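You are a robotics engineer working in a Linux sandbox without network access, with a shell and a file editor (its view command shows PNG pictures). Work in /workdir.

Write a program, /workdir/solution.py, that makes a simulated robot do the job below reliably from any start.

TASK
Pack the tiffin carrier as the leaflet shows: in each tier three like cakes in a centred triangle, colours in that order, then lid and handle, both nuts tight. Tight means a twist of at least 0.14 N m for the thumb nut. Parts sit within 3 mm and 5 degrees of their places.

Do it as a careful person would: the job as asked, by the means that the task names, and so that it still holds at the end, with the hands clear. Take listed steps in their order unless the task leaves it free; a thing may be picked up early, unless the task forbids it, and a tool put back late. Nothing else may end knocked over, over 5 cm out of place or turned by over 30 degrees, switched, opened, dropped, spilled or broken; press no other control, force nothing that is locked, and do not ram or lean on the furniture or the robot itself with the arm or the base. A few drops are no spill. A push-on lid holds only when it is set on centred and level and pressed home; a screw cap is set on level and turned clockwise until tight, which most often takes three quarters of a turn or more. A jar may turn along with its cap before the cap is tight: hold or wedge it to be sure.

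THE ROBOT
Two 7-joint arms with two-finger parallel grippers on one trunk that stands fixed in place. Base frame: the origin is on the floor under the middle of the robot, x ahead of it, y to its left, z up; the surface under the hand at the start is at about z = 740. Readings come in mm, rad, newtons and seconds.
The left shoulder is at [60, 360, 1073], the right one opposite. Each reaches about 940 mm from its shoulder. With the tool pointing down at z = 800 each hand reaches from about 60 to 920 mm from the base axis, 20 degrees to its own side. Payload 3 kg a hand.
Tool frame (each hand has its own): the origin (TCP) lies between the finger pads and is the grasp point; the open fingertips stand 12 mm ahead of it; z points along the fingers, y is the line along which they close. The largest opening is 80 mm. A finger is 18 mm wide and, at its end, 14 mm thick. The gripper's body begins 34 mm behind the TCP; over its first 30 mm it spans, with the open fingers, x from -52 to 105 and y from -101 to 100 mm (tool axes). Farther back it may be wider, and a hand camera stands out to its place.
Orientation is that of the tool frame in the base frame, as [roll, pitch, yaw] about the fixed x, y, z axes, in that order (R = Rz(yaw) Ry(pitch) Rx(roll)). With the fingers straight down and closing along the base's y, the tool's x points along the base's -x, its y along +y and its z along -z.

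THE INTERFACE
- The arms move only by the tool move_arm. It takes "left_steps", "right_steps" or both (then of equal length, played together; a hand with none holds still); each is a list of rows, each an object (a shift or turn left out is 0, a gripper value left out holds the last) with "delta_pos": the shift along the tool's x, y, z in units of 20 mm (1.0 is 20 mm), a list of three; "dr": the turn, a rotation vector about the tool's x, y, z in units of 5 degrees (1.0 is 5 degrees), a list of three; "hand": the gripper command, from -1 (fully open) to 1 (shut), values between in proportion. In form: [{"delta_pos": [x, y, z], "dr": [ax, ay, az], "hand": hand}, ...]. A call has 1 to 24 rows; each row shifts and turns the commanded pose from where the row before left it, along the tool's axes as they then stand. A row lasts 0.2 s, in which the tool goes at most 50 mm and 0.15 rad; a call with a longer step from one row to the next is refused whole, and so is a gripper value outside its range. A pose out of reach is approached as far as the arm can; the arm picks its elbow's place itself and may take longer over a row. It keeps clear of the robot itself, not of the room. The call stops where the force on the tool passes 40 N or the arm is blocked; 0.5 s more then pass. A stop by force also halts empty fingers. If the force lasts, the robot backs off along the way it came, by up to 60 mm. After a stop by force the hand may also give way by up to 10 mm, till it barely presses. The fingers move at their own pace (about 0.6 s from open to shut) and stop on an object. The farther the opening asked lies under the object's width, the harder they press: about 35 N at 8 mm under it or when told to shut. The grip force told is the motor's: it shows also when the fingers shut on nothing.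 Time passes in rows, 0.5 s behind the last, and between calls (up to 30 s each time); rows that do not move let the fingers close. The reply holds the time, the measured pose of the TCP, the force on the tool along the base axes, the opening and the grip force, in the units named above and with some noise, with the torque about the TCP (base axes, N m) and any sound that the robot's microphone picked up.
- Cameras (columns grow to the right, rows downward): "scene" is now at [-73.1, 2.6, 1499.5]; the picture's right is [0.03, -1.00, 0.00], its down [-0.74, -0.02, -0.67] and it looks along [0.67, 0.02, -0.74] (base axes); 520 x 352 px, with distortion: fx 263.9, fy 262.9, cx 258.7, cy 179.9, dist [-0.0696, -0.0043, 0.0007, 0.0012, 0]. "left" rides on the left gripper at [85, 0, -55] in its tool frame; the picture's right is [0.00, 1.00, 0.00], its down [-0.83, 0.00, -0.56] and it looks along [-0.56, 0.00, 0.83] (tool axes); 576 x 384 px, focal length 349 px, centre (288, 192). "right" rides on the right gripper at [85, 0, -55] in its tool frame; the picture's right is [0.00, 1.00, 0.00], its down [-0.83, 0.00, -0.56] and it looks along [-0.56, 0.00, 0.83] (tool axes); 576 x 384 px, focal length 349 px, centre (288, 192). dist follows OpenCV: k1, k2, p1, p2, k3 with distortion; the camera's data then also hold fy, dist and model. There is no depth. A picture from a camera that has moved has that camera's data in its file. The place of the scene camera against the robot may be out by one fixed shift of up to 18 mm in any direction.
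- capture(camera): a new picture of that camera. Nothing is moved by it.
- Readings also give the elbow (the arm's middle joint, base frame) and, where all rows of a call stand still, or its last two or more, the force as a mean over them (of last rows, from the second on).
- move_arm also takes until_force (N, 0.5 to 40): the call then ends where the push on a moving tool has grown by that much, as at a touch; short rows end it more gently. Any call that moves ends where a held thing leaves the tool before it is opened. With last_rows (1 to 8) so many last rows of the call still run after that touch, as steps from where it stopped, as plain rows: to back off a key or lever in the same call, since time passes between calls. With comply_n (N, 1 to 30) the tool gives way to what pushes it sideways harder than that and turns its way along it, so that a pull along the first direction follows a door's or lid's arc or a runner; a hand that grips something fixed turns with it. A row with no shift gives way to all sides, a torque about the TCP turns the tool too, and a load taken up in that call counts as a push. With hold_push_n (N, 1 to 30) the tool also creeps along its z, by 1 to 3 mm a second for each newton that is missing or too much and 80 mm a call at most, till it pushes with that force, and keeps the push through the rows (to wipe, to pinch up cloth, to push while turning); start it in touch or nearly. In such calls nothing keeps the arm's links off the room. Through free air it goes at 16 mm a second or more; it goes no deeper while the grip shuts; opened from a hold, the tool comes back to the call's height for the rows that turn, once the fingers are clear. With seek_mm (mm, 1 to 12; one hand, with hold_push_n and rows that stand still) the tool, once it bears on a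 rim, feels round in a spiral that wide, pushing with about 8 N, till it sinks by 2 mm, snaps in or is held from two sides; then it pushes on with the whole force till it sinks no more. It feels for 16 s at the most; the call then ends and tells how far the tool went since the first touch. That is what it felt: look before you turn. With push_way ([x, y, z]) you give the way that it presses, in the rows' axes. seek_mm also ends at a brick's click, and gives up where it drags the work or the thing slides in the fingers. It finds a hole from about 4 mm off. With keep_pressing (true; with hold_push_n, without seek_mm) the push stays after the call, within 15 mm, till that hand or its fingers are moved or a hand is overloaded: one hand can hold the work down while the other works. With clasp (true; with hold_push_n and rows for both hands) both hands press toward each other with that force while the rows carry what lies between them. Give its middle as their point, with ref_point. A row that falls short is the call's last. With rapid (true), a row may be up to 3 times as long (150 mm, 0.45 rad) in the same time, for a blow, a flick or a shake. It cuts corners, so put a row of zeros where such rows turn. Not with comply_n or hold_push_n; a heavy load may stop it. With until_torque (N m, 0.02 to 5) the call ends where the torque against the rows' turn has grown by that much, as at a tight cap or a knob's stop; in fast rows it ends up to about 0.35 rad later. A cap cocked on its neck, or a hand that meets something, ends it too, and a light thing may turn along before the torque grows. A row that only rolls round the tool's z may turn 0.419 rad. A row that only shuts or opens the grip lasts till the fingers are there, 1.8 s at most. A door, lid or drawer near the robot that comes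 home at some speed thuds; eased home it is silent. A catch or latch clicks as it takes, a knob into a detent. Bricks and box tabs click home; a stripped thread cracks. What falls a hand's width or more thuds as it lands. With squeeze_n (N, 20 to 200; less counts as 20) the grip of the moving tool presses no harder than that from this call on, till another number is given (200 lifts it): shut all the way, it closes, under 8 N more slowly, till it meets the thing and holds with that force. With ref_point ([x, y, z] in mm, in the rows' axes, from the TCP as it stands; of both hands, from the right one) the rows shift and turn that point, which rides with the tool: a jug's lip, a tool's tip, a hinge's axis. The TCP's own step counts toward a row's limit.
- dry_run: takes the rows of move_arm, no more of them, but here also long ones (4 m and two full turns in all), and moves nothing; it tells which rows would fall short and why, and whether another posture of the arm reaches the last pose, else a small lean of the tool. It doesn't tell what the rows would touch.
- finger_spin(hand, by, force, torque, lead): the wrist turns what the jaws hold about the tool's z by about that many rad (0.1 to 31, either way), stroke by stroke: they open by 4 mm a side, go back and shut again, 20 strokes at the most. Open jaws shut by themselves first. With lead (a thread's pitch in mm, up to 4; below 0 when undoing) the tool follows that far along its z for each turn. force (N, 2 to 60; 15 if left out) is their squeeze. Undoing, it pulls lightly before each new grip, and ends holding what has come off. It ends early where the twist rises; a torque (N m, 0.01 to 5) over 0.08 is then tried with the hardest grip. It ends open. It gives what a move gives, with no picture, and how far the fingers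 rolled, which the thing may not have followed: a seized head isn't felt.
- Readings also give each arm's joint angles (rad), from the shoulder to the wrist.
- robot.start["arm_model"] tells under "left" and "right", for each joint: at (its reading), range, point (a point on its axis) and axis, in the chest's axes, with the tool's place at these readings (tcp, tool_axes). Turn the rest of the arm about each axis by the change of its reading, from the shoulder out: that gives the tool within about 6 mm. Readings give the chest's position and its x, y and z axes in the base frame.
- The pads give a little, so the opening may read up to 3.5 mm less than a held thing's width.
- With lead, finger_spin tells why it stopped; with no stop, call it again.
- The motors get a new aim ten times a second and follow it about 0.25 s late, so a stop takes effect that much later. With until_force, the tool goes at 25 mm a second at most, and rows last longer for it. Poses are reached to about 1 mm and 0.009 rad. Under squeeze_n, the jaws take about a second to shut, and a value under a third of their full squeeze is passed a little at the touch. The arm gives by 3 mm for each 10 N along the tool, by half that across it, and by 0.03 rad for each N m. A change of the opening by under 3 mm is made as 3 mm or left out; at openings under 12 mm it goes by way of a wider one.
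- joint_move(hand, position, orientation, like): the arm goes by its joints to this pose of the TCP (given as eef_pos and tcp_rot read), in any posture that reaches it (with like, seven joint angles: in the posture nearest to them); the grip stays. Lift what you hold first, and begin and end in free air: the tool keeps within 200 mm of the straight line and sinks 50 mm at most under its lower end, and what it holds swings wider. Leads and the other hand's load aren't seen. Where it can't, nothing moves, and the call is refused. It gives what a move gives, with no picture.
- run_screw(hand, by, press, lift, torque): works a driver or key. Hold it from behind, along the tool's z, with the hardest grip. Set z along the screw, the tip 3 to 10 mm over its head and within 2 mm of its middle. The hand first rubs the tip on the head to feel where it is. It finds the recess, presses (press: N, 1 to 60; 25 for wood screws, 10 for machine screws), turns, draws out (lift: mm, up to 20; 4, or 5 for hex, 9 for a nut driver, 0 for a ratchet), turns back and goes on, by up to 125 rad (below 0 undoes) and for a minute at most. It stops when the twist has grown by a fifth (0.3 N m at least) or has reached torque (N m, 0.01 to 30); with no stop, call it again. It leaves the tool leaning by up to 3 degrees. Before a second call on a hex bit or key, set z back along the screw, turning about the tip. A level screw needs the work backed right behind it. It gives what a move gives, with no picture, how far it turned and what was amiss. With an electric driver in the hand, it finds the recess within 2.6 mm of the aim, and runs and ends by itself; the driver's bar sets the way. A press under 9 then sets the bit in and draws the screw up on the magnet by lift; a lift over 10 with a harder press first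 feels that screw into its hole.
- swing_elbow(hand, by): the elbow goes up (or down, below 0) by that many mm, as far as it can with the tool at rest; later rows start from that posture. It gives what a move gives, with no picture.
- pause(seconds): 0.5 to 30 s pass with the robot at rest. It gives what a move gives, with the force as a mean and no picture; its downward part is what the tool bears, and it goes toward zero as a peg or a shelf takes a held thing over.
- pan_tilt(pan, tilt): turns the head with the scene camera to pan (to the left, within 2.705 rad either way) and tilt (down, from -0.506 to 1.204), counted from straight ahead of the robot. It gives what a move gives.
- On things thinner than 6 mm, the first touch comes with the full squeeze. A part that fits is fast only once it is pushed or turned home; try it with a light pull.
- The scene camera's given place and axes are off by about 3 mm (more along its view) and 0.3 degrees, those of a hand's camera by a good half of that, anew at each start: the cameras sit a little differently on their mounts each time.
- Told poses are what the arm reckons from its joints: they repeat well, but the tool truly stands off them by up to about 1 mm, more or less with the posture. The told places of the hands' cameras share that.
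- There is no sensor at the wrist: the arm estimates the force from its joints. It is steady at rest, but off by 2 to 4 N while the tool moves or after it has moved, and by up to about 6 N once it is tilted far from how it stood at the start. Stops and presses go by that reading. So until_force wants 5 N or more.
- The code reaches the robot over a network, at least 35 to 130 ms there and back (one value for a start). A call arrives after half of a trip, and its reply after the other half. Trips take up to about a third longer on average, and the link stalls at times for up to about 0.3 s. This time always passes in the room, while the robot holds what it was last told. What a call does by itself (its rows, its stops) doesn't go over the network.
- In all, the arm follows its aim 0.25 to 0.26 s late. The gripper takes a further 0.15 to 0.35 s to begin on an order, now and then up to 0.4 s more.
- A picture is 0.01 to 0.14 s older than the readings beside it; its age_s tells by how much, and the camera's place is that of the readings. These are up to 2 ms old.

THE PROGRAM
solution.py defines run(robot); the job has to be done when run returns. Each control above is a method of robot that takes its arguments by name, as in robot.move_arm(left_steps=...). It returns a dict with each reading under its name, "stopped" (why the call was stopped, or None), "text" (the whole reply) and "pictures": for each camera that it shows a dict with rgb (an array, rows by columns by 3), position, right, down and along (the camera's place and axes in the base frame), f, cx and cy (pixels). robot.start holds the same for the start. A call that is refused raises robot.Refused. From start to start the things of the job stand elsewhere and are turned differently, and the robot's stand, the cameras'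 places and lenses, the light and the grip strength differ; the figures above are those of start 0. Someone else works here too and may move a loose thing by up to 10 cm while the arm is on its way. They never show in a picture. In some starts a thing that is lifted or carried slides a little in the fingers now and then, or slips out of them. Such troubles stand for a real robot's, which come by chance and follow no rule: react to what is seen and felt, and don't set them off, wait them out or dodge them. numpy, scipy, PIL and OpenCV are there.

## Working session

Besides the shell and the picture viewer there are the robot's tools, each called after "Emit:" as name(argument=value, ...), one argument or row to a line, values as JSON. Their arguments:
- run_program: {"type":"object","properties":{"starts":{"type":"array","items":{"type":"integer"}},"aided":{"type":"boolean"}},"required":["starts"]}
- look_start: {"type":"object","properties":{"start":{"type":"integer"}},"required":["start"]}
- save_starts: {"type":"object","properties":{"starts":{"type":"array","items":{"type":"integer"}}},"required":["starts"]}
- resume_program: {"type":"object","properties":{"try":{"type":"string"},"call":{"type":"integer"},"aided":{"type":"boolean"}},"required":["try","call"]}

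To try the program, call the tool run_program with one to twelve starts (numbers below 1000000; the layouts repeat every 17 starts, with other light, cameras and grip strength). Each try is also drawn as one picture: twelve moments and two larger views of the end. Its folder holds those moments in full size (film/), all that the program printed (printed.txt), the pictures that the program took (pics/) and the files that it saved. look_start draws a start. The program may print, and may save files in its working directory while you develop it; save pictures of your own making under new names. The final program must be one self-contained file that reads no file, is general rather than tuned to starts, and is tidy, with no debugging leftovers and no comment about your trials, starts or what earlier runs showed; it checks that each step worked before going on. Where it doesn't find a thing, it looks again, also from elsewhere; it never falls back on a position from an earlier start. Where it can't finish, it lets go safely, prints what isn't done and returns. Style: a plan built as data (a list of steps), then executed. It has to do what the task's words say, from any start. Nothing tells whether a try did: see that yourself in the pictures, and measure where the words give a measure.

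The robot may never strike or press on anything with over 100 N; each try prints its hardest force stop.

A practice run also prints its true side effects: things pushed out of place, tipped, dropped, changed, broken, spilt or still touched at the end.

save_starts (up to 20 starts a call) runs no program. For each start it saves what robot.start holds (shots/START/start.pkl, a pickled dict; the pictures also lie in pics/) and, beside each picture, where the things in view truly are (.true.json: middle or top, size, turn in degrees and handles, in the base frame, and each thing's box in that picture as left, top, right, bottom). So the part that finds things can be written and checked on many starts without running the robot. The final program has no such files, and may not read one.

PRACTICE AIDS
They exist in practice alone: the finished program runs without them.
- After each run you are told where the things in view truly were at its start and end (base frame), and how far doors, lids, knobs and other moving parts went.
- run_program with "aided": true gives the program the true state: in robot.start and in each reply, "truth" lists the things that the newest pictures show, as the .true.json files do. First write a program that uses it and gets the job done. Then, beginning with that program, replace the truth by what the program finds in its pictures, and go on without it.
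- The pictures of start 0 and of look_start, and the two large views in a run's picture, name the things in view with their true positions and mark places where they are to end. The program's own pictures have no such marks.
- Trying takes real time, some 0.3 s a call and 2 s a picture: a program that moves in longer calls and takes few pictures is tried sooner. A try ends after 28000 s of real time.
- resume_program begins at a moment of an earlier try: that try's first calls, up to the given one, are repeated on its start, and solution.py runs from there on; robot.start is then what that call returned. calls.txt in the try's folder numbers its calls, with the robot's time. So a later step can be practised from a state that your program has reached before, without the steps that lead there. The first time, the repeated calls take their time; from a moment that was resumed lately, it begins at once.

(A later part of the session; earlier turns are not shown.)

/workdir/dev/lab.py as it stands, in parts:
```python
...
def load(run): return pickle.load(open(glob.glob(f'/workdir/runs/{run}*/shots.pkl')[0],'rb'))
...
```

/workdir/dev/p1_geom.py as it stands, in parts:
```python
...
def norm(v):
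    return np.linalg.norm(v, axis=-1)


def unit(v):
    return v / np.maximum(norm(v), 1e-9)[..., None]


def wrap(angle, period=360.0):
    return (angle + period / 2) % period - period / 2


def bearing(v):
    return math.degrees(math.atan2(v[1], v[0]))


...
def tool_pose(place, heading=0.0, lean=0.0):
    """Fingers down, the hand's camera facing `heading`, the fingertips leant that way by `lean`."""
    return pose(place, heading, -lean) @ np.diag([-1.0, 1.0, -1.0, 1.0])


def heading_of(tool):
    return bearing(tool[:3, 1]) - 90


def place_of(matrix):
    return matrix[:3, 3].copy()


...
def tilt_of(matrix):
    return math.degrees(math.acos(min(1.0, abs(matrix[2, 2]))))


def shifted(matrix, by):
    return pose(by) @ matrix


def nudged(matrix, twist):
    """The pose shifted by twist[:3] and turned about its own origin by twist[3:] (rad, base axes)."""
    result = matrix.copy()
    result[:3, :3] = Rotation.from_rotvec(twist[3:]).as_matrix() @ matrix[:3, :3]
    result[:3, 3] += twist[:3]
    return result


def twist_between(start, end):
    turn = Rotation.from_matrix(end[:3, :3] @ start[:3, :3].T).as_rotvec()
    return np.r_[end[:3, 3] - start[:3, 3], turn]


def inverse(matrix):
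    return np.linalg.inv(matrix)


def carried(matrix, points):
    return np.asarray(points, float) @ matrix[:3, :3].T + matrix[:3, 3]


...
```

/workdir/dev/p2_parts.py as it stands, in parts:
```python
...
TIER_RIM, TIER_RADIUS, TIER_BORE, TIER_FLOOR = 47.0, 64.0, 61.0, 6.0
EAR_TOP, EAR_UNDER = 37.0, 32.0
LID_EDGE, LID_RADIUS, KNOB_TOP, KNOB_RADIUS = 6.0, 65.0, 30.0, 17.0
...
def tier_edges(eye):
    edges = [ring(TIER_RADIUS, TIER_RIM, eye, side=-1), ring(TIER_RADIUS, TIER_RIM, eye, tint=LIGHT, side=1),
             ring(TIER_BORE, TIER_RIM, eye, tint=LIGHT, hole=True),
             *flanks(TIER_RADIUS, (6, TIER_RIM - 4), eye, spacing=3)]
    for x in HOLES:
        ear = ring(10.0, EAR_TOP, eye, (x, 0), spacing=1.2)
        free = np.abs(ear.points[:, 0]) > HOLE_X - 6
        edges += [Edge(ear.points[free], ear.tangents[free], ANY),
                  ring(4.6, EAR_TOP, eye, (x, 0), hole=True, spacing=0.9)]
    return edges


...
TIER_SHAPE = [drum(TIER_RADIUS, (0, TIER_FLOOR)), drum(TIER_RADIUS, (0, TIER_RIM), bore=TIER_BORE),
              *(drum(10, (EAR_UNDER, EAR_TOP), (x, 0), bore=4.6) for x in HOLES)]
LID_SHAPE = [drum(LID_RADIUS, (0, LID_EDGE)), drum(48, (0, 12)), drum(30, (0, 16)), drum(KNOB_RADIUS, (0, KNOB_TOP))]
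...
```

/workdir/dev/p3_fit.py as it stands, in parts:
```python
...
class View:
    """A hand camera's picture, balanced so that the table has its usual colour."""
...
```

View /workdir/start0/pics/000_scene.png

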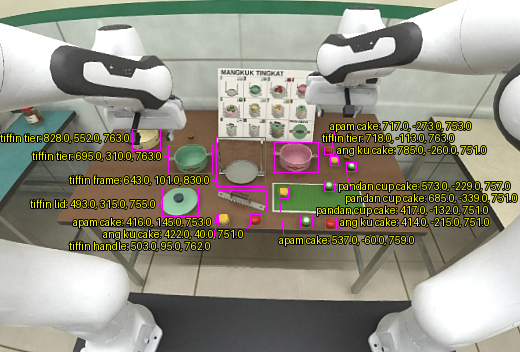

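```bash
cd /workdir; ls runs/00*/; for r in 003_start0 004_start16 005_start16 006_start12 007_start12; do python3 - <<E
import pickle
s=pickle.load(open('runs/$r/shots.pkl','rb'))
print('$r',[(i,x[0],x[1][0]) for i,x in enumerate(s)])
E
done; cat shots/0/pics/000_scene.true.json | head -c 3500
```

```text
runs/002_start1/:
pics

runs/003_start0/:
calls.txt
film
film.png
pics
printed.txt
shots.pkl
solution.py

runs/004_start16/:
calls.txt
film
film.png
pics
printed.txt
shots.pkl
solution.py

runs/005_start16/:
calls.txt
film
film.png
pics
printed.txt
shots.pkl
solution.py

runs/006_start12/:
calls.txt
film
film.png
pics
printed.txt
shots.pkl
solution.py

runs/007_start12/:
calls.txt
film
film.png
pics
printed.txt
shots.pkl
solution.py
003_start0 [(0, '', 'l'), (1, '', 'l'), (2, '', 'l'), (3, '', 'l'), (4, '', 'l'), (5, '', 'l'), (6, '', 'l'), (7, '', 'l'), (8, '', 'l'), (9, '', 'l'), (10, '', 'l'), (11, '', 'r'), (12, '', 'r'), (13, '', 's')]
004_start16 [(0, 'pose', 'l'), (1, '', 'r'), (2, '', 'r'), (3, '', 'r'), (4, '', 'r'), (5, '', 'r'), (6, '', 'r'), (7, '', 'r'), (8, '', 's'), (9, '', 'l'), (10, '', 'l')]
005_start16 [(0, 'p5', 'l'), (1, 'p7', 'l'), (2, 'p3', 'l'), (3, 'frame', 'l'), (4, 'frame', 'l'), (5, 'frame', 'l'), (6, 'frame', 'l'), (7, 'frame', 'l'), (8, 'frame', 'l'), (9, 'frame', 'l'), (10, 'frame', 'l'), (11, 'tier', 'l'), (12, 'tier', 'l'), (13, 'tier', 'l'), (14, 'tier', 'l'), (15, 'tier', 'l'), (16, 'lid', 'l'), (17, 'lid', 'l'), (18, 'lid', 'l'), (19, 'lid', 'l'), (20, 'lid', 'l'), (21, 'lid', 'l'), (22, 'handle', 'l'), (23, 'handle', 'l'), (24, 'handle', 'l'), (25, 'handle', 'l'), (26, 'handle', 'l'), (27, 'nut', 'l'), (28, 'nut', 'l'), (29, 'ang', 'r'), (30, 'ang', 'r'), (31, 'ang', 'r'), (32, 'ang', 'r'), (33, 'ang around', 'r'), (34, 'ang gripped',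 'r'), (35, 'ang lifted', 'r'), (36, 'pandan', 'r'), (37, 'pandan', 'r'), (38, 'pandan', 'r'), (39, 'pandan', 'r'), (40, 'pandan around', 'r'), (41, 'pandan gripped', 'r'), (42, 'pandan lifted', 'r'), (43, 'apam', 'r'), (44, 'apam', 'r'), (45, 'apam', 'r'), (46, 'apam', 'r'), (47, 'apam around', 'r'), (48, 'apam gripped', 'r'), (49, 'apam lifted', 'r')]
006_start12 [(0, 'fingers', 'r'), (1, 'fingers', 'r'), (2, 'fingers', 'r'), (3, 'over rim', 'l'), (4, 'rim held', 'l'), (5, 'frame lifted', 'r'), (6, 'frame', 'l'), (7, 'frame', 'l'), (8, 'frame', 'l'), (9, 'frame', 'l'), (10, 'frame', 'l'), (11, 'frame', 'l'), (12, 'frame', 'r'), (13, 'frame', 'r'), (14, 'frame', 'r')]
007_start12 [(0, 'frame', 'l'), (1, 'frame', 'l'), (2, 'frame', 'l'), (3, 'frame', 'l'), (4, 'frame', 'l'), (5, 'frame', 'l'), (6, 'tier', 'l'), (7, 'tier', 'l'), (8, 'tier', 'l'), (9, 'tier', 'l'), (10, 'tier', 'l'), (11, 'held', 'l'), (12, 'held', 'r'), (13, 'held', 'r'), (14, 'held', 'r'), (15, 'held', 'r'), (16, 'held', 'r')]
{"time_s": 0.0, "things": [{"name": "tiffin frame", "centre": [643.0, 101.0, 830.0], "size": [180.0, 130.0, 180.0], "yaw": -92.0, "tilt": 0, "foot_top_z": [740.0, 920.0], "box": [216, 137, 265, 186]}, {"name": "tiffin tier", "centre": [695.0, 310.0, 763.0], "size": [178.0, 129.0, 47.0], "yaw": -78.0, "tilt": 0, "foot_top_z": [740.0, 787.0], "box": [168, 145, 212, 173]}, {"name": "ang ku cake", "centre": [422.0, 40.0, 751.0], "size": [37.0, 37.0, 22.0], "yaw": -162.0, "tilt": 0, "foot_top_z": [740.0, 762.0], "box": [250, 214, 261, 225]}, {"name": "ang ku cake", "centre": [785.0, -260.0, 751.0], "size": [37.0, 37.0, 22.0], "yaw": -114.0, "tilt": 0, "foot_top_z": [740.0, 762.0], "box": [324, 147, 333, 154]}, {"name": "ang ku cake", "centre": [414.0, -215.0, 751.0], "size": [37.0, 37.0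, 22.0], "yaw": -58.0, "tilt": 0, "foot_top_z": [740.0, 762.0], "box": [325, 217, 336, 229]}, {"name": "tiffin tier", "centre": [718.0, -113.0, 763.0], "size": [178.0, 129.0, 47.0], "yaw": -94.0, "tilt": 0, "foot_top_z": [740.0, 787.0], "box": [274, 142, 318, 172]}, {"name": "pandan cup cake", "centre": [573.0, -229.0, 757.0], "size": [37.0, 37.0, 23.0], "yaw": -112.0, "tilt": 0, "foot_top_z": [746.0, 769.0], "box": [324, 181, 334, 191]}, {"name": "pandan cup cake", "centre": [417.0, -132.0, 751.0], "size": [37.0, 37.0, 23.0], "yaw": 4.0, "tilt": 0, "foot_top_z": [740.0, 763.0], "box": [300, 215, 312, 227]}, {"name": "pandan cup cake", "centre": [685.0, -339.0, 751.0], "size": [37.0, 37.0, 23.0], "yaw": 87.0, "tilt": 0, "foot_top_z": [740.0, 763.0], "box": [346, 162, 356, 171]}, {"name": "tiffin tier", "centre": [828.0, 552.0, 763.0], "size": [178.0, 129.0, 47.0], "yaw": -171.0, "tilt": 0, "foot_top_z": [740.0, 787.0], "box": [132, 129, 160, 150]}, {"name": "apam cake", "centre": [416.0, 145.0, 753.0], "size": [37.0, 37.0, 26.0], "yaw": 149.0, "tilt": 0, "foot_top_z": [740.0, 766.0], "box": [218, 213, 229, 225]}, {"name": "apam cake", "centre": [717.0, -273.0, 753.0], "size": [37.0, 37.0, 26.0], "yaw": 84.0, "tilt": 0, "foot_top_z": [740.0, 766.0], "box": [330, 156, 338, 165]}, {"name": "apam cake", "centre": [537.0, -60.0, 759.0], "size": [37.0, 37.0, 26.0], "yaw": -111.0, "tilt": 0, "foot_top_z": [746.0, 772.0], "box": [279, 187, 288, 198]}, {"name": "tiffin lid", "centre": [493.0, 315.0, 755.0], "size": [130.0, 130.0, 30.0], "yaw": -117.0, "tilt": 0, "foot_top_z": [740.0, 770.0], "box": [162, 187, 198, 216]}, {"name": "tiffin handle", "centre": [503.0, 95.0, 762.0], "size": [182.0, 22.0, 44.0], "yaw": -110.0, "tilt": 0, "foot_top_z": [740.0, 784.0], "box": [217, 190,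 266, 211]}, {"name": "thumb nut", "centre": [859.0, 350.0, 747.0], "size": [27.0, 25.0, 14.0], "yaw": 42.0, "tilt": 0, "foot_top_z": [740.0, 754.0]}]}
```

```bash
cd /workdir; python3 dev/show.py 005_start16 "[16,17,18,19,20,21]" 3 1.0; cp tmp/s.png tmp/s1.png;  python3 dev/show.py 005_start16 "[22,23,24,25,26,27]" 3 1.0; python3 - <<E
import pickle
s=pickle.load(open('runs/005_start16/shots.pkl','rb'))
for i in (16,22,27,28):
  print(i,[ (t['name'],t['centre'],t['yaw']) for t in s[i][2]['truth']])
E
```

```text
16 [('tiffin frame', [602.0, 39.0, 830.0], -86.0), ('tiffin tier', [657.0, 280.0, 763.0], -114.0), ('ang ku cake', [737.0, -30.0, 751.0], -54.0), ('ang ku cake', [518.0, -226.0, 757.0], 19.0), ('ang ku cake', [545.0, -499.0, 751.0], -48.0), ('tiffin tier', [685.0, -176.0, 763.0], 104.0), ('pandan cup cake', [537.0, -290.0, 757.0], 164.0), ('pandan cup cake', [612.0, -407.0, 751.0], 73.0), ('pandan cup cake', [474.0, -79.0, 757.0], 119.0), ('tiffin tier', [435.0, 445.0, 763.0], 15.0), ('apam cake', [398.0, -397.0, 757.0], 41.0), ('apam cake', [376.0, -63.0, 753.0], -58.0), ('apam cake', [656.0, -332.0, 753.0], 41.0), ('tiffin lid', [474.0, 246.0, 755.0], -88.0), ('tiffin handle', [445.0, 67.0, 762.0], 50.0), ('thumb nut', [590.0, -350.0, 747.0], 0.0)]
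22 [('tiffin frame', [602.0, 39.0, 830.0], -86.0), ('tiffin tier', [657.0, 280.0, 763.0], -114.0), ('ang ku cake', [737.0, -30.0, 751.0], -54.0), ('ang ku cake', [518.0, -226.0, 757.0], 19.0), ('ang ku cake', [545.0, -499.0, 751.0], -48.0), ('tiffin tier', [685.0, -176.0, 763.0], 104.0), ('pandan cup cake', [537.0, -290.0, 757.0], 164.0), ('pandan cup cake', [612.0, -407.0, 751.0], 73.0), ('pandan cup cake', [474.0, -79.0, 757.0], 119.0), ('tiffin tier', [435.0, 445.0, 763.0], 15.0), ('apam cake', [398.0, -397.0, 757.0], 41.0), ('apam cake', [376.0, -63.0, 753.0], -58.0), ('apam cake', [656.0, -332.0, 753.0], 41.0), ('tiffin lid', [474.0, 246.0, 755.0], -88.0), ('tiffin handle', [445.0, 67.0, 762.0], 50.0), ('thumb nut', [590.0, -350.0, 747.0], 0.0)]
27 [('tiffin frame', [602.0, 39.0, 830.0], -86.0), ('tiffin tier', [657.0, 280.0, 763.0], -114.0), ('ang ku cake', [737.0, -30.0, 751.0], -54.0), ('ang ku cake', [518.0, -226.0, 757.0], 19.0), ('ang ku cake', [545.0, -499.0, 751.0], -48.0), ('tiffin tier', [685.0, -176.0, 763.0], 104.0), ('pandan cup cake', [537.0, -290.0, 757.0], 164.0), ('pandan cup cake', [612.0, -407.0, 751.0], 73.0), ('pandan cup cake', [474.0, -79.0, 757.0], 119.0), ('tiffin tier', [435.0, 445.0, 763.0], 15.0), ('apam cake', [398.0, -397.0, 757.0], 41.0), ('apam cake', [376.0, -63.0, 753.0], -58.0), ('apam cake', [656.0, -332.0, 753.0], 41.0), ('tiffin lid', [474.0, 246.0, 755.0], -88.0), ('tiffin handle', [445.0, 67.0, 762.0], 50.0), ('thumb nut', [813.0, 286.0, 747.0], -99.0)]
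28 [('tiffin frame', [602.0, 39.0, 830.0], -86.0), ('tiffin tier', [657.0, 280.0, 763.0], -114.0), ('ang ku cake', [737.0, -30.0, 751.0], -54.0), ('ang ku cake', [518.0, -226.0, 757.0], 19.0), ('ang ku cake', [545.0, -499.0, 751.0], -48.0), ('tiffin tier', [685.0, -176.0, 763.0], 104.0), ('pandan cup cake', [537.0, -290.0, 757.0], 164.0), ('pandan cup cake', [612.0, -407.0, 751.0], 73.0), ('pandan cup cake', [474.0, -79.0, 757.0], 119.0), ('tiffin tier', [435.0, 445.0, 763.0], 15.0), ('apam cake', [398.0, -397.0, 757.0], 41.0), ('apam cake', [376.0, -63.0, 753.0], -58.0), ('apam cake', [656.0, -332.0, 753.0], 41.0), ('tiffin lid', [474.0, 246.0, 755.0], -88.0), ('tiffin handle', [445.0, 67.0, 762.0], 50.0), ('thumb nut', [813.0, 286.0, 747.0], -99.0)]
```

View /workdir/tmp/s1.png

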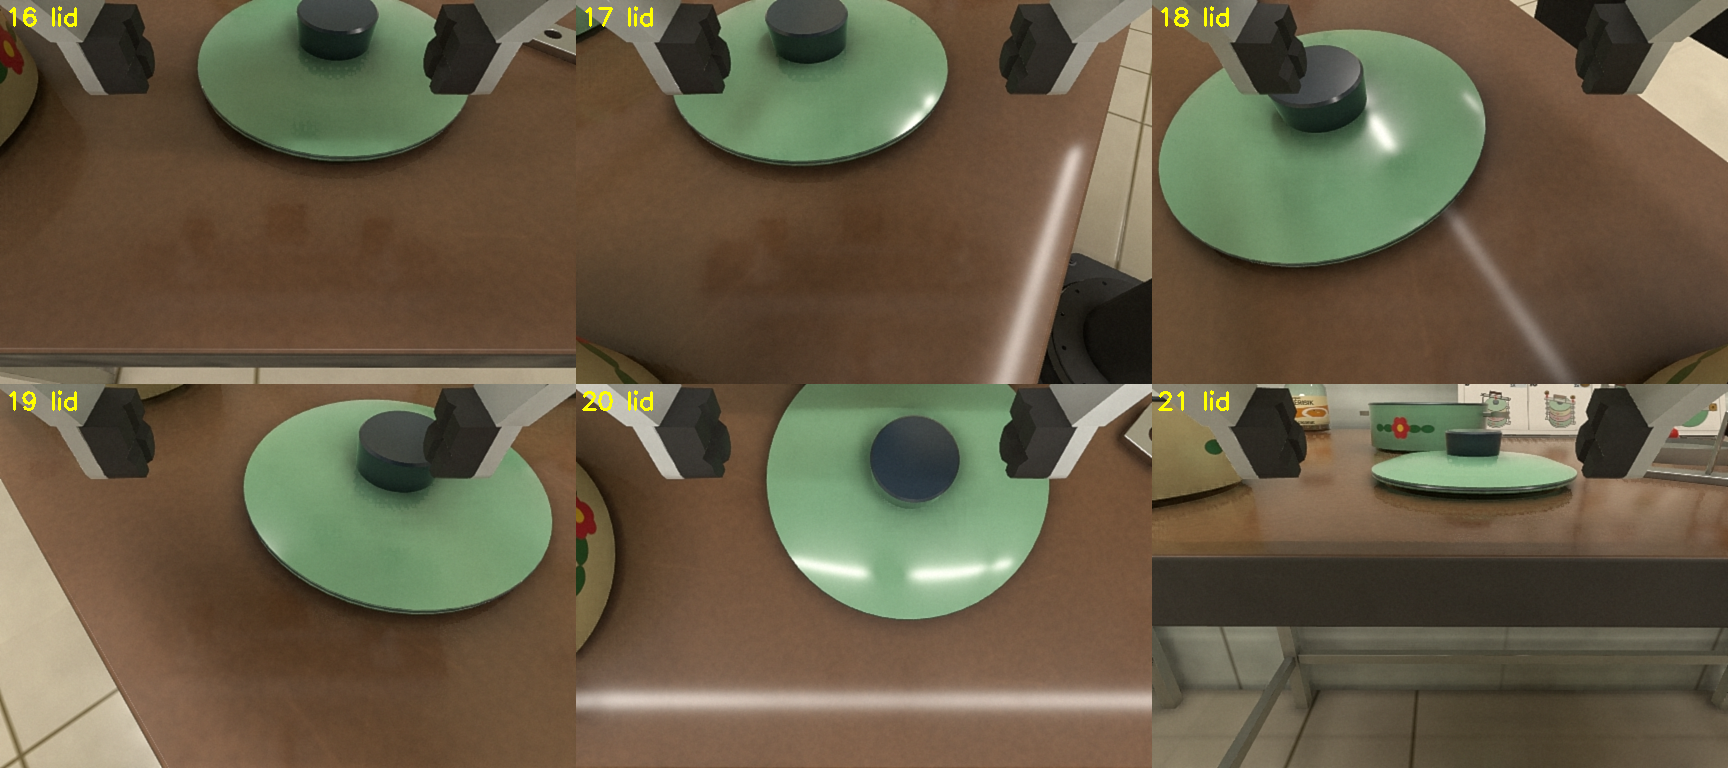

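View /workdir/tmp/s.png

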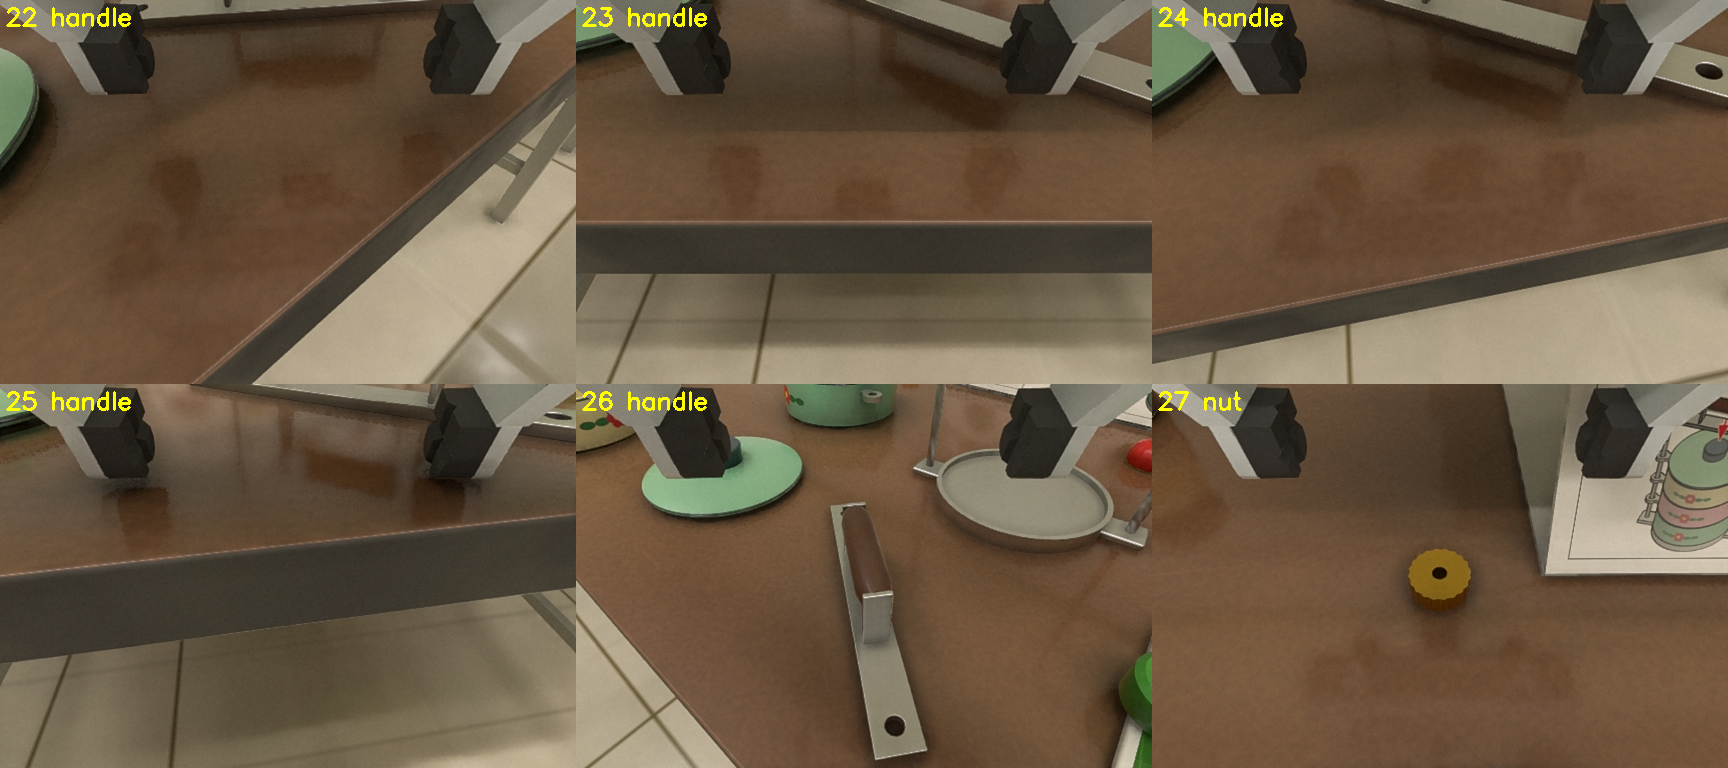

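```bash
cd /workdir; sed -n '/^def run/,$p' runs/007_start12/solution.py; head -c 3500 runs/007_start12/printed.txt; python3 - <<E
import pickle
s=pickle.load(open('shots/0/start.pkl','rb'))
print([k for k in s])
import pprint; pprint.pprint(s['arm_model']['left'],width=200,compact=True)
E
```

```text
def run(robot):
    b = Bot(robot)
    q = dict(quiet=True)
    b.go('right', [450, -400, 1100], Rdown(0), **q)
    b.go('left', [732.5, 95, 1000], Rdown(-81), **q)
    b.go('left', [732.5, 95, 1000], Rdown(-162), **q)
    b.grip('left', 24)
    b.go('left', [732.5, 95, 775], step=20, **q)
    b.go('left', [732.5, 95, 761], step=4)
    b.grip('left', 0)
    b.go('left', [627, 55, 761.5], Rdown(-90), step=8, ang=0.05)
    b.truth('frame')
    b.grip('left', 24)
    b.go('left', [627, 55, 1000], step=20, **q)
    b.grip('left', 80)
    F = [690, 55, 840]
    for yaw, pitch, d in [(-90, -10, 330), (-45, -10, 330), (0, -10, 330), (40, -10, 330), (0, 15, 300), (-40, 25, 300)]:
        b.look('left', F, d, yaw, pitch, 'frame')
    b.go('left', [690, 134, 980], Rdown(0), **q)
    b.grip('left', 24)
    b.go('left', [690, 134, 905], step=10, **q)
    b.last = robot.pause(seconds=1); b.say('left')
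    b.grip('left', 0)
    b.by('left', [0, 0, 25], step=5)
    b.last = robot.pause(seconds=1); b.say('left')
    b.truth('frame')
    b.by('left', [0, 0, -25], step=5)
    b.grip('left', 24)
    b.by('left', [0, 0, 80], **q)
    b.grip('left', 80)
    for yaw, pitch, d in [(0, 0, 240), (-50, -10, 240), (40, 0, 240), (0, -25, 240), (0, 25, 240)]:
        b.look('left', [792, 254, 775], d, yaw, pitch, 'tier')
    b.go('left', [729.5, 248.5, 900], Rdown(95), **q)
    b.grip('left', 24)
    b.go('left', [729.5, 248.5, 777], step=15)
    b.last = robot.pause(seconds=1); b.say('left')
    b.grip('left', 0)
    b.by('left', [0, 0, 100], step=20)
    b.last = robot.pause(seconds=1); b.say('left')
    b.truth('tier')
    b.go('left', [600, 300, 990], Rdown(0), **q)
    b.go('left', [600, 300, 990], Rdown(-90), **q)
    b.go('left', [753, 55, 985], Rdown(-90), **q)
    b.go('left', [753, 55, 965], Rdown(-90))
    b.cap('left', 'held')
    for yaw, pitch, d in [(60, 15, 280), (40, 10, 280), (15, 15, 290), (15, 30, 280), (0, 0, 330)]:
        b.look('right', [690, 55, 935], d, yaw, pitch, 'held')
    b.truth('tier')
    b.save()
left grip 24 got [732.8  95.1 999.5] rpy [-179.91   -0.17   18.22] F [0.1, -0.2, 0.4] M [0.07, 0.1, -0.21] gap 23.8 grip 0.1 t 10.4  
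left go [732.5  95.  761. ] got [732.8  95.1 761.2] rpy [179.62  -0.11  17.7 ] F [-0.4, -1.6, 0.6] M [0.06, -0.15, -0.07] gap 23.8 grip 0.1 t 15.5  
left grip 0 got [732.8  95.2 761.3] rpy [179.62  -0.11  17.93] F [-1.0, -1.3, -0.1] M [0.06, -0.23, 0.05] gap 4.4 grip 22.6 t 17.2  
left go [627.   55.  761.5] got [627.2  54.3 761.3] rpy [179.97   0.11  89.84] F [0.4, -1.0, -0.8] M [0.14, -0.05, -0.09] gap 4.2 grip 22.5 t 24.7  
    {'name': 'tiffin frame', 'centre': [690.0, 53.0, 830.0], 'size': [180.0, 130.0, 180.0], 'yaw': -94.0, 'tilt': 0, 'foot_top_z': [740.0, 921.0]}
left grip 24 got [627.2  54.4 761.4] rpy [-179.91   -0.17   89.67] F [-0.2, -2.4, -0.6] M [0.23, -0.12, -0.1] gap 24.2 grip 0.0 t 27.1  
left grip 80 got [627.4  55.6 999.6] rpy [180.02  -0.17  90.18] F [-0.9, -0.6, -0.1] M [0.09, 0.03, -0.07] gap 80.0 grip 0.0 t 32.2  
left grip 24 got [690.  133.4 979.4] rpy [ 179.97   -0.52 -179.97] F [-1.1, -1.3, -1.4] M [-0.01, -0.15, -0.21] gap 23.8 grip 0.0 t 49.8  
left  got [690.8 134.4 904.9] rpy [179.97  -0.11 180.02] F [-0.1, 1.0, 0.0] M [-0.15, 0.03, -0.05] gap 23.8 grip 0.1 t 53.9  
left grip 0 got [690.7 134.2 904.9] rpy [179.97  -0.11 180.02] F [0.2, 0.3, -0.4] M [-0.11, 0.08, -0.12] gap 6.4 grip 23.2 t 55.6  
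left go [690. 134. 930.] got [690.2 134.8 930.3] rpy [179.79   0.23 179.97] F [-1.8, -0.7, -5.3] M [0.47, -0.29, -0.14] gap 6.4 grip 23.5 t 57.8  
left  got [690.1 134.9 930.2] rpy [179.79   0.23 179.97] F [-1.7, -0.8, -5.5] M [0.47, -0.27, -0.13] gap 6.4 grip 23.0 t 59.3  
    {'name': 'tiffin frame', 'centre': [689.0, 59.0, 851.0], 'size': [180.0, 130.0, 180.0], 'yaw': -94.0, 'tilt': 3, 'foot_top_z': [757.0, 946.0]}
left go [690. 134. 905.] got [689.7 133.6 906.4] rpy [-179.28    0.23 -179.91] F [0.3, 0.6, -2.5] M [0.19, 0.08, -0.02] gap 6.4 grip 22.8 t 61.5  
left grip 24 got [690.1 132.8 904.9] rpy [-179.79    0.23 -179.91] F [-1.3, 0.8, 0.0] M [0.03, 0.09, -0.14] gap 24.4 grip 0.1 t 63.1  
left grip 80 got [690.1 134.6 985.4] rpy [-179.79   -0.23  179.68] F [-0.7, -0.6, 1.0] M [-0.01, 0.0, -0.09] gap 80.0 grip 0.0 t 66.4  
left go [807.54 254.   926.17] got [790.4 244.7 923.6] rpy [ 178.02  -17.3  -167.42] F [0.0, 1.5, 1.0] M [-0.17, -0.12, 0.03] gap 80.0 grip 0.2 t 76.0  {'left hand out of reach, approached as far as the arm can': 'row 6 (row 6: the arm is stretched; short by 9.0 mm and 0.122 rad)'}
left grip 24 got [730.1 249.  900.4] rpy [-179.97    0.17  -84.8 ] F [0.1, 0.2, 0.3] M [-0.12, 0.15, -0.13] gap 24.0 grip 0.0 t 84.1  
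left go [729.5 248.5 777. ] got [729.4 248.2 776.7] rpy [179.91  -0.17 -84.8 ] F [0.7, -0.5, 0.2] M [0.01, -0.01, -0.18] gap 24.0 grip 0.0 t 86.9  
left  got [729.4 248.2 776.9] rpy [179.91  -0.17 -84.8 ] F [0.6, -0.4, 0.0] M [0.01, -0.02, -0.19] gap 24.0 grip 0.1 t 88.6  
left grip 0 got [729.4 248.3 777. ] rpy [-179.91   -0.17  -84.74] F [0.4, -0.1, -0.3] M [0.05, -0.15, -0.11] gap 4.0 grip 22.9 t 90.1  
left go [729.5 248.5 877. ] got [729.1 248.2 876.9] rpy [179.62  -0.17 -85.31] F [0.5, -0.5, -0.4] M [-0.01, 0.22, -0.21] gap 4.0 grip 22.9 t 92.2  
left  got [729.1 248.2 876.8] rpy [179.62  -0.17 -85.31] F [0.6, -0.6, -0.3] M [0.0, 0.24, -0.2] gap 4.0 grip 23.1 t 93.8  
    {'name': 'tiffin tier', 'centre': [791.0, 253.0, 863.0], 'size': [178.0, 129.0, 47.0], 'yaw': -86.0, 'tilt': 1, 'foot_top_z': [838.0, 887.0]}
    {'name': 'tiffin tier', 'cent['stopped', 'text', 'time', 'left_eef_pos', 'left_tcp_rot', 'left_contact_force', 'left_moment', 'left_finger_gap', 'left_grip_force', 'left_joint angles', 'left_elbow', 'right_eef_pos', 'right_tcp_rot', 'right_contact_force', 'right_moment', 'right_finger_gap', 'right_grip_force', 'right_joint angles', 'right_elbow', 'chest position', 'chest axes', 'head pan, tilt', 'pictures', 'arm_model']
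{'at': [0.04555, -0.35046, 0.0473, 2.49565, 0.01937, 0.99641, 0.07976],
 'axis': [[0.0, 0.0, -1.0], [0.0456, 0.999, 0.0], [0.3429, -0.0156, -0.9392], [0.09, 0.9958, 0.0163], [-0.8367, 0.0667, 0.5437], [0.0795, 0.9968, 0.0], [0.0003, 0.0, 1.0]],
 'point': [[60.0, 360.0, 0.0], [60.0, 360.0, 0.0], [-48.4, 364.9, 296.8], [28.8, 357.5, 325.1], [394.6, 326.7, 185.6], [394.6, 326.7, 185.6], [482.3, 319.8, 78.5]],
 'range': [[-2.86234, 2.86234], [-1.72788, 1.72788], [-2.86234, 2.86234], [0.10472, 3.03687], [-2.86234, 2.86234], [-0.57596, 3.12414], [-3.64774, 2.07694]],
 'slides': [False, False, False, False, False, False, False],
 'tcp': [482.3, 319.8, -21.5],
 'tool_axes': [[-1.0, -0.0003, 0.0003], [-0.0003, 1.0, 0.0], [-0.0003, 0.0, -1.0]]}
```

```bash
cd /workdir; cat > dev/p4_arm.py <<'E'


# ---------------------------------------------------------------- the arms

CAMERA_PLACE, CAMERA_AXIS = vec(85, 0, -55), unit(vec(-85, 0, 125))
UPPER_ARM, FOREARM, FULL_STRETCH = 326.6, 392.8, 707.0


class Trouble(Exception):
    """Something went otherwise than planned."""


def viewing_pose(target, distance, heading, lean):
    """The tool pose from which the hand's camera looks straight at the target."""
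    tool = tool_pose((0, 0, 0), heading, lean)
    return shifted(tool, target - carried(tool, CAMERA_PLACE + distance * CAMERA_AXIS))


class Arm:
    """One arm with its gripper and camera; both arms share the latest readings."""

    def __init__(self, robot, side, readings):
        self.robot, self.side, self.readings = robot, side, readings
        self.sign = 1 if side == 'left' else -1
        self.shoulder = vec(*readings['chest position']) + (60, 360 * self.sign, 0)
        self.mount = np.zeros(6)

    def reading(self, name):
        return np.array(self.readings[f'{self.side}_{name}'], float)

    @property
    def pose(self):
        return pose(self.reading('eef_pos'), *np.degrees(self.reading('tcp_rot'))[::-1])

    @property
    def gap(self):
        return float(self.reading('finger_gap'))

    def bearing_to(self, place):
        return bearing(place - self.shoulder)

    def wrist_turn(self, tool):
        """How far the wrist is turned from the middle of its range."""
        return wrap(heading_of(tool) - self.bearing_to(place_of(tool)) + 45 * self.sign)

    def wrist(self, tool):
        flange = carried(tool, (0, 0, -207))
        outward = flange - self.shoulder
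        return flange - 88 * unit(outward - (outward @ tool[:3, 2]) * tool[:3, 2])

    def elbow(self, tool):
        stretch = self.wrist(tool) - self.shoulder
        along = (norm(stretch) ** 2 + UPPER_ARM ** 2 - FOREARM ** 2) / (2 * norm(stretch))
        upward = unit(UP - unit(stretch)[2] * unit(stretch))
        return self.shoulder + along * unit(stretch) + math.sqrt(max(0, UPPER_ARM ** 2 - along ** 2)) * upward

    def ease(self, tool):
        """The margin by which the pose is within reach, in mm or degrees; below zero it is not."""
        stretch = norm(self.wrist(tool) - self.shoulder)
        return min(FULL_STRETCH - stretch, stretch - 230 - 4 * tilt_of(tool), 152 - abs(self.wrist_turn(tool)))

    def rows(self, targets, stride):
        """Rows that lead through the targets, the wrist turning the way that its range allows."""
        rows, here = [], self.pose
        for target in targets:
            start = here
            turn = self.wrist_turn(target) - self.wrist_turn(start)
            turn += self.bearing_to(place_of(target)) - self.bearing_to(place_of(start))
            shift, tip = np.split(twist_between(nudged(start, vec(0, 0, 0, 0, 0, math.radians(turn))), target), 2)
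            angle = math.hypot(turn, math.degrees(norm(tip)))
            count = math.ceil(max(norm(shift) / stride, angle / min(7.5, 1.0 + stride / 4), 1e-3))
            for share in np.arange(1, count + 1) / count:
                there = nudged(nudged(start, share * vec(*shift, 0, 0, math.radians(turn))), share * vec(0, 0, 0, *tip))
                step = twist_between(np.eye(4), inverse(here) @ there)
                rows.append({'delta_pos': (step[:3] / 20).tolist(), 'dr': (np.degrees(step[3:]) / 5).tolist()})
                here = there
        return rows

    def call(self, control, **arguments):
        try:
            reply = getattr(self.robot, control)(**arguments)
        except self.robot.Refused as refusal:
            raise Trouble(f'{control} was refused: {refusal}') from refusal
        self.readings.update(reply)
        return reply

    def play(self, rows, **options):
        """Plays the rows; returns why they were cut short, or None."""
        size = math.ceil(len(rows) / math.ceil(len(rows) / 24))
        for first in range(0, len(rows), size):
            reply = self.call('move_arm', **{f'{self.side}_steps': rows[first:first + size]}, **options)
            reason = reply['stopped'] or next((str(reply[key]) for key in reply if 'out of reach' in key), None)
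            if reason:
                return reason
        return None

    def can_follow(self, *targets):
        reply = self.robot.dry_run(**{f'{self.side}_steps': self.rows(targets, 40)[:24]})
        return not any('fall short' in key for key in reply)

    def move(self, *targets, stride=40.0):
        reason = self.play(self.rows(targets, stride) + [{}])
        if reason or norm(place_of(self.pose) - place_of(targets[-1])) > 6:
            raise Trouble(f'the {self.side} arm stopped short: {reason}')

    def settle(self, target, within=0.45):
        """Trims the pose until it is as near the target as the motors' steps allow."""
        for _ in range(5):
            error = twist_between(self.pose, target)
            if norm(error[:2]) < within and abs(error[2]) < 1 and math.degrees(norm(error[3:])) < 0.75 * within:
                return
            self.move(target)

    def press(self, target, force):
        """Goes slowly toward the target; returns whether a touch ended the move."""
        return bool(self.play(self.rows([target], 3.0) + [{}], until_force=force))

    def set_gap(self, gap, **options):
        reason = self.play([{'hand': float(np.clip(1 - gap / 40, -1, 1))}, {}], **options)
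        if reason:
            raise Trouble(f'the {self.side} fingers stopped: {reason}')

    def look(self):
        picture = self.robot.capture(camera=self.side)['pictures'][self.side]
        return View(picture, self.pose, self.gap, self.mount)
E
sed -i 's/EAR_TOP, EAR_UNDER = 37.0, 32.0/EAR_TOP, EAR_UNDER = 39.0, 34.0/; s/ring(10.0, EAR_TOP/ring(9.5, EAR_TOP/; s/ring(4.6, EAR_TOP/ring(4.45, EAR_TOP/; s/drum(10, (EAR_UNDER, EAR_TOP), (x, 0), bore=4.6)/drum(9.5, (EAR_UNDER, EAR_TOP), (x, 0), bore=4.45)/' dev/p2_parts.py
cat > dev/rec.py <<'E'


# ---- dev recording
import pickle
np.set_printoptions(suppress=True, precision=2, linewidth=170)
SHOTS = []
TAG = ['']
def _look(self):
    r = self.robot.capture(camera=self.side)
    r['state'] = {k: v for k, v in self.readings.items() if k.startswith(('left_', 'right_', 'time'))}
    r['mount'] = self.mount.copy()
    SHOTS.append((TAG[0], self.side, r))
    return View(r['pictures'][self.side], self.pose, self.gap, self.mount)
Arm.look = _look
def save(): pickle.dump(SHOTS, open('shots.pkl', 'wb'))
def say(arm, tag=''):
    p = arm.pose
    print(arm.side[0], tag, place_of(p), 'h %.2f tilt %.2f' % (heading_of(p), tilt_of(p)), 'F', arm.reading('contact_force'), 'M', arm.reading('moment'), 'gap', arm.gap, 'grip', arm.reading('grip_force'), 't', arm.readings['time'], str(arm.readings['stopped'] or '')[:150])
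def truth(robot, name=''):
    return [t for t in robot.capture(camera='scene')['truth'] if name in t['name']]
def show_truth(robot, name=''):
    for t in truth(robot, name): print('   ', {k: v for k, v in t.items() if k not in ('box', 'size')})
E
cat > dev/e1.py <<'E'
def run(robot):
    readings = dict(robot.start)
    L, R = Arm(robot, 'left', readings), Arm(robot, 'right', readings)
    try:
        R.move(tool_pose((450, -520, 1130), 0, 0))
        for arm, ys in ((L, (420, 100)), (R, (-60, -340))):
            for x, y, z, lean in ((600, ys[0], 1130, 10), (740, ys[0], 1110, 34), (740, ys[1], 1110, 34), (600, ys[1], 1130, 10)):
                TAG[0] = 'survey'
                arm.move(tool_pose((x, y, z), 0, lean))
                arm.look()
            arm.move(tool_pose((450, 520 * arm.sign, 1130), 0, 0))
        SHOTS.append(('scene', 'scene', robot.capture(camera='scene')))
    finally:
        save()
E
cat > dev/build.sh <<'E'
#!/bin/sh
cd /workdir; cat dev/p[0-9]_*.py dev/rec.py dev/$1 > solution.py; python3 -m py_compile solution.py
E
chmod +x dev/build.sh; dev/build.sh e1.py
```

```text
(no output)
```

Emit:
run_program(
  starts=[0],
  aided=true,
)

```text
start 0: the program ran to its end; ended at 26 s after 20 calls; force stops 0; side effects: none; picture: runs/008_start0/film.png
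truly, at the start (base frame, mm): tiffin frame middle [643.0, 101.0, 830.0], turned -92.0 degrees; tiffin tier middle [695.0, 310.0, 763.0], turned -78.0 degrees; ang ku cake middle [422.0, 40.0, 751.0], turned -162.0 degrees; ang ku cake middle [785.0, -260.0, 751.0], turned -114.0 degrees; ang ku cake middle [414.0, -215.0, 751.0], turned -58.0 degrees; tiffin tier middle [718.0, -113.0, 763.0], turned -94.0 degrees; pandan cup cake middle [573.0, -229.0, 757.0], turned -112.0 degrees; pandan cup cake middle [417.0, -132.0, 751.0], turned 4.0 degrees; pandan cup cake middle [685.0, -339.0, 751.0], turned 87.0 degrees; tiffin tier middle [828.0, 552.0, 763.0], turned -171.0 degrees; apam cake middle [416.0, 145.0, 753.0], turned 149.0 degrees; apam cake middle [717.0, -273.0, 753.0], turned 84.0 degrees; apam cake middle [537.0, -60.0, 759.0], turned -111.0 degrees; tiffin lid middle [493.0, 315.0, 755.0], turned -117.0 degrees; tiffin handle middle [503.0, 95.0, 762.0], turned -110.0 degrees; thumb nut middle [859.0, 350.0, 747.0], turned 42.0 degrees
truly, at the end (base frame, mm): tiffin frame middle [643.0, 101.0, 830.0], turned -92.0 degrees; tiffin tier middle [695.0, 310.0, 763.0], turned -78.0 degrees; ang ku cake middle [422.0, 40.0, 751.0], turned -162.0 degrees; ang ku cake middle [785.0, -260.0, 751.0], turned -114.0 degrees; ang ku cake middle [414.0, -215.0, 751.0], turned -58.0 degrees; tiffin tier middle [718.0, -113.0, 763.0], turned -94.0 degrees; pandan cup cake middle [573.0, -229.0, 757.0], turned -112.0 degrees; pandan cup cake middle [417.0, -132.0, 751.0], turned 4.0 degrees; pandan cup cake middle [685.0, -339.0, 751.0], turned 87.0 degrees; tiffin tier middle [828.0, 552.0, 763.0], turned -171.0 degrees; apam cake middle [416.0, 145.0,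 753.0], turned 149.0 degrees; apam cake middle [717.0, -273.0, 753.0], turned 84.0 degrees; apam cake middle [537.0, -60.0, 759.0], turned -111.0 degrees; tiffin lid middle [493.0, 315.0, 755.0], turned -117.0 degrees; tiffin handle middle [503.0, 95.0, 762.0], turned -110.0 degrees; thumb nut middle [859.0, 350.0, 747.0], turned 42.0 degrees
```

```bash
cd /workdir; python3 dev/show.py 008_start0 "[1,2,5,6,0,3,4,7]" 4 0.85; cat runs/008_start0/printed.txt | head
```

```text
(no output)
```

View /workdir/tmp/s.png

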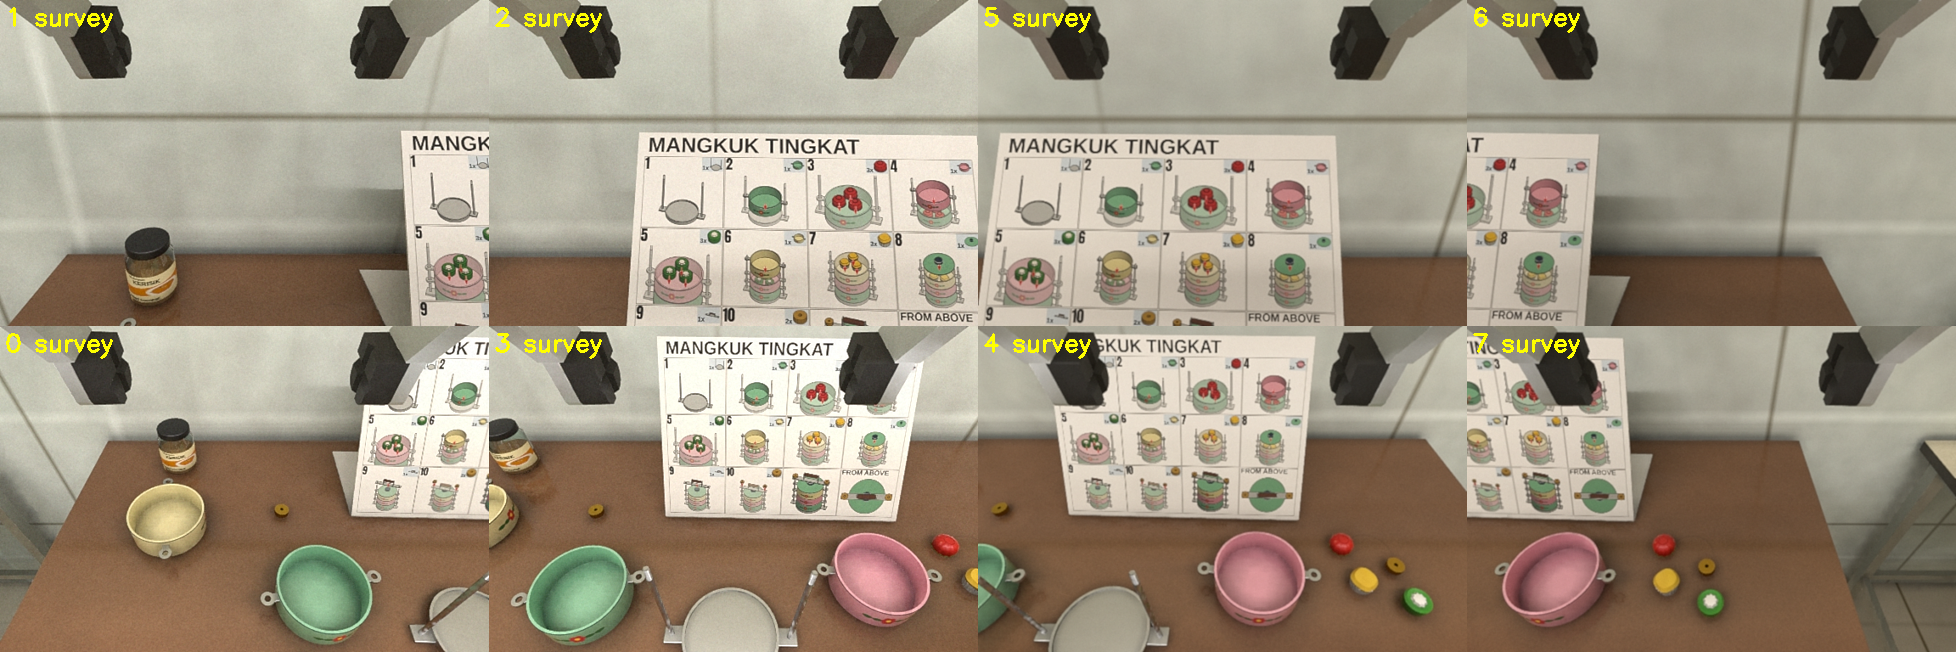

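```bash
cd /workdir; python3 - <<'E'
s=open('dev/e1.py').read()
s=s.replace("((600, ys[0], 1130, 10), (740, ys[0], 1110, 34), (740, ys[1], 1110, 34), (600, ys[1], 1130, 10))","((470, ys[0], 1110, -18), (700, ys[0], 1100, -8), (680, ys[1], 1100, -8), (470, ys[1], 1110, -18))")
s=s.replace("(L, (420, 100)), (R, (-60, -340))","(L, (450, 170)), (R, (-80, -360))")
open('dev/e1.py','w').write(s)
E
dev/build.sh e1.py
```

```text
(no output)
```

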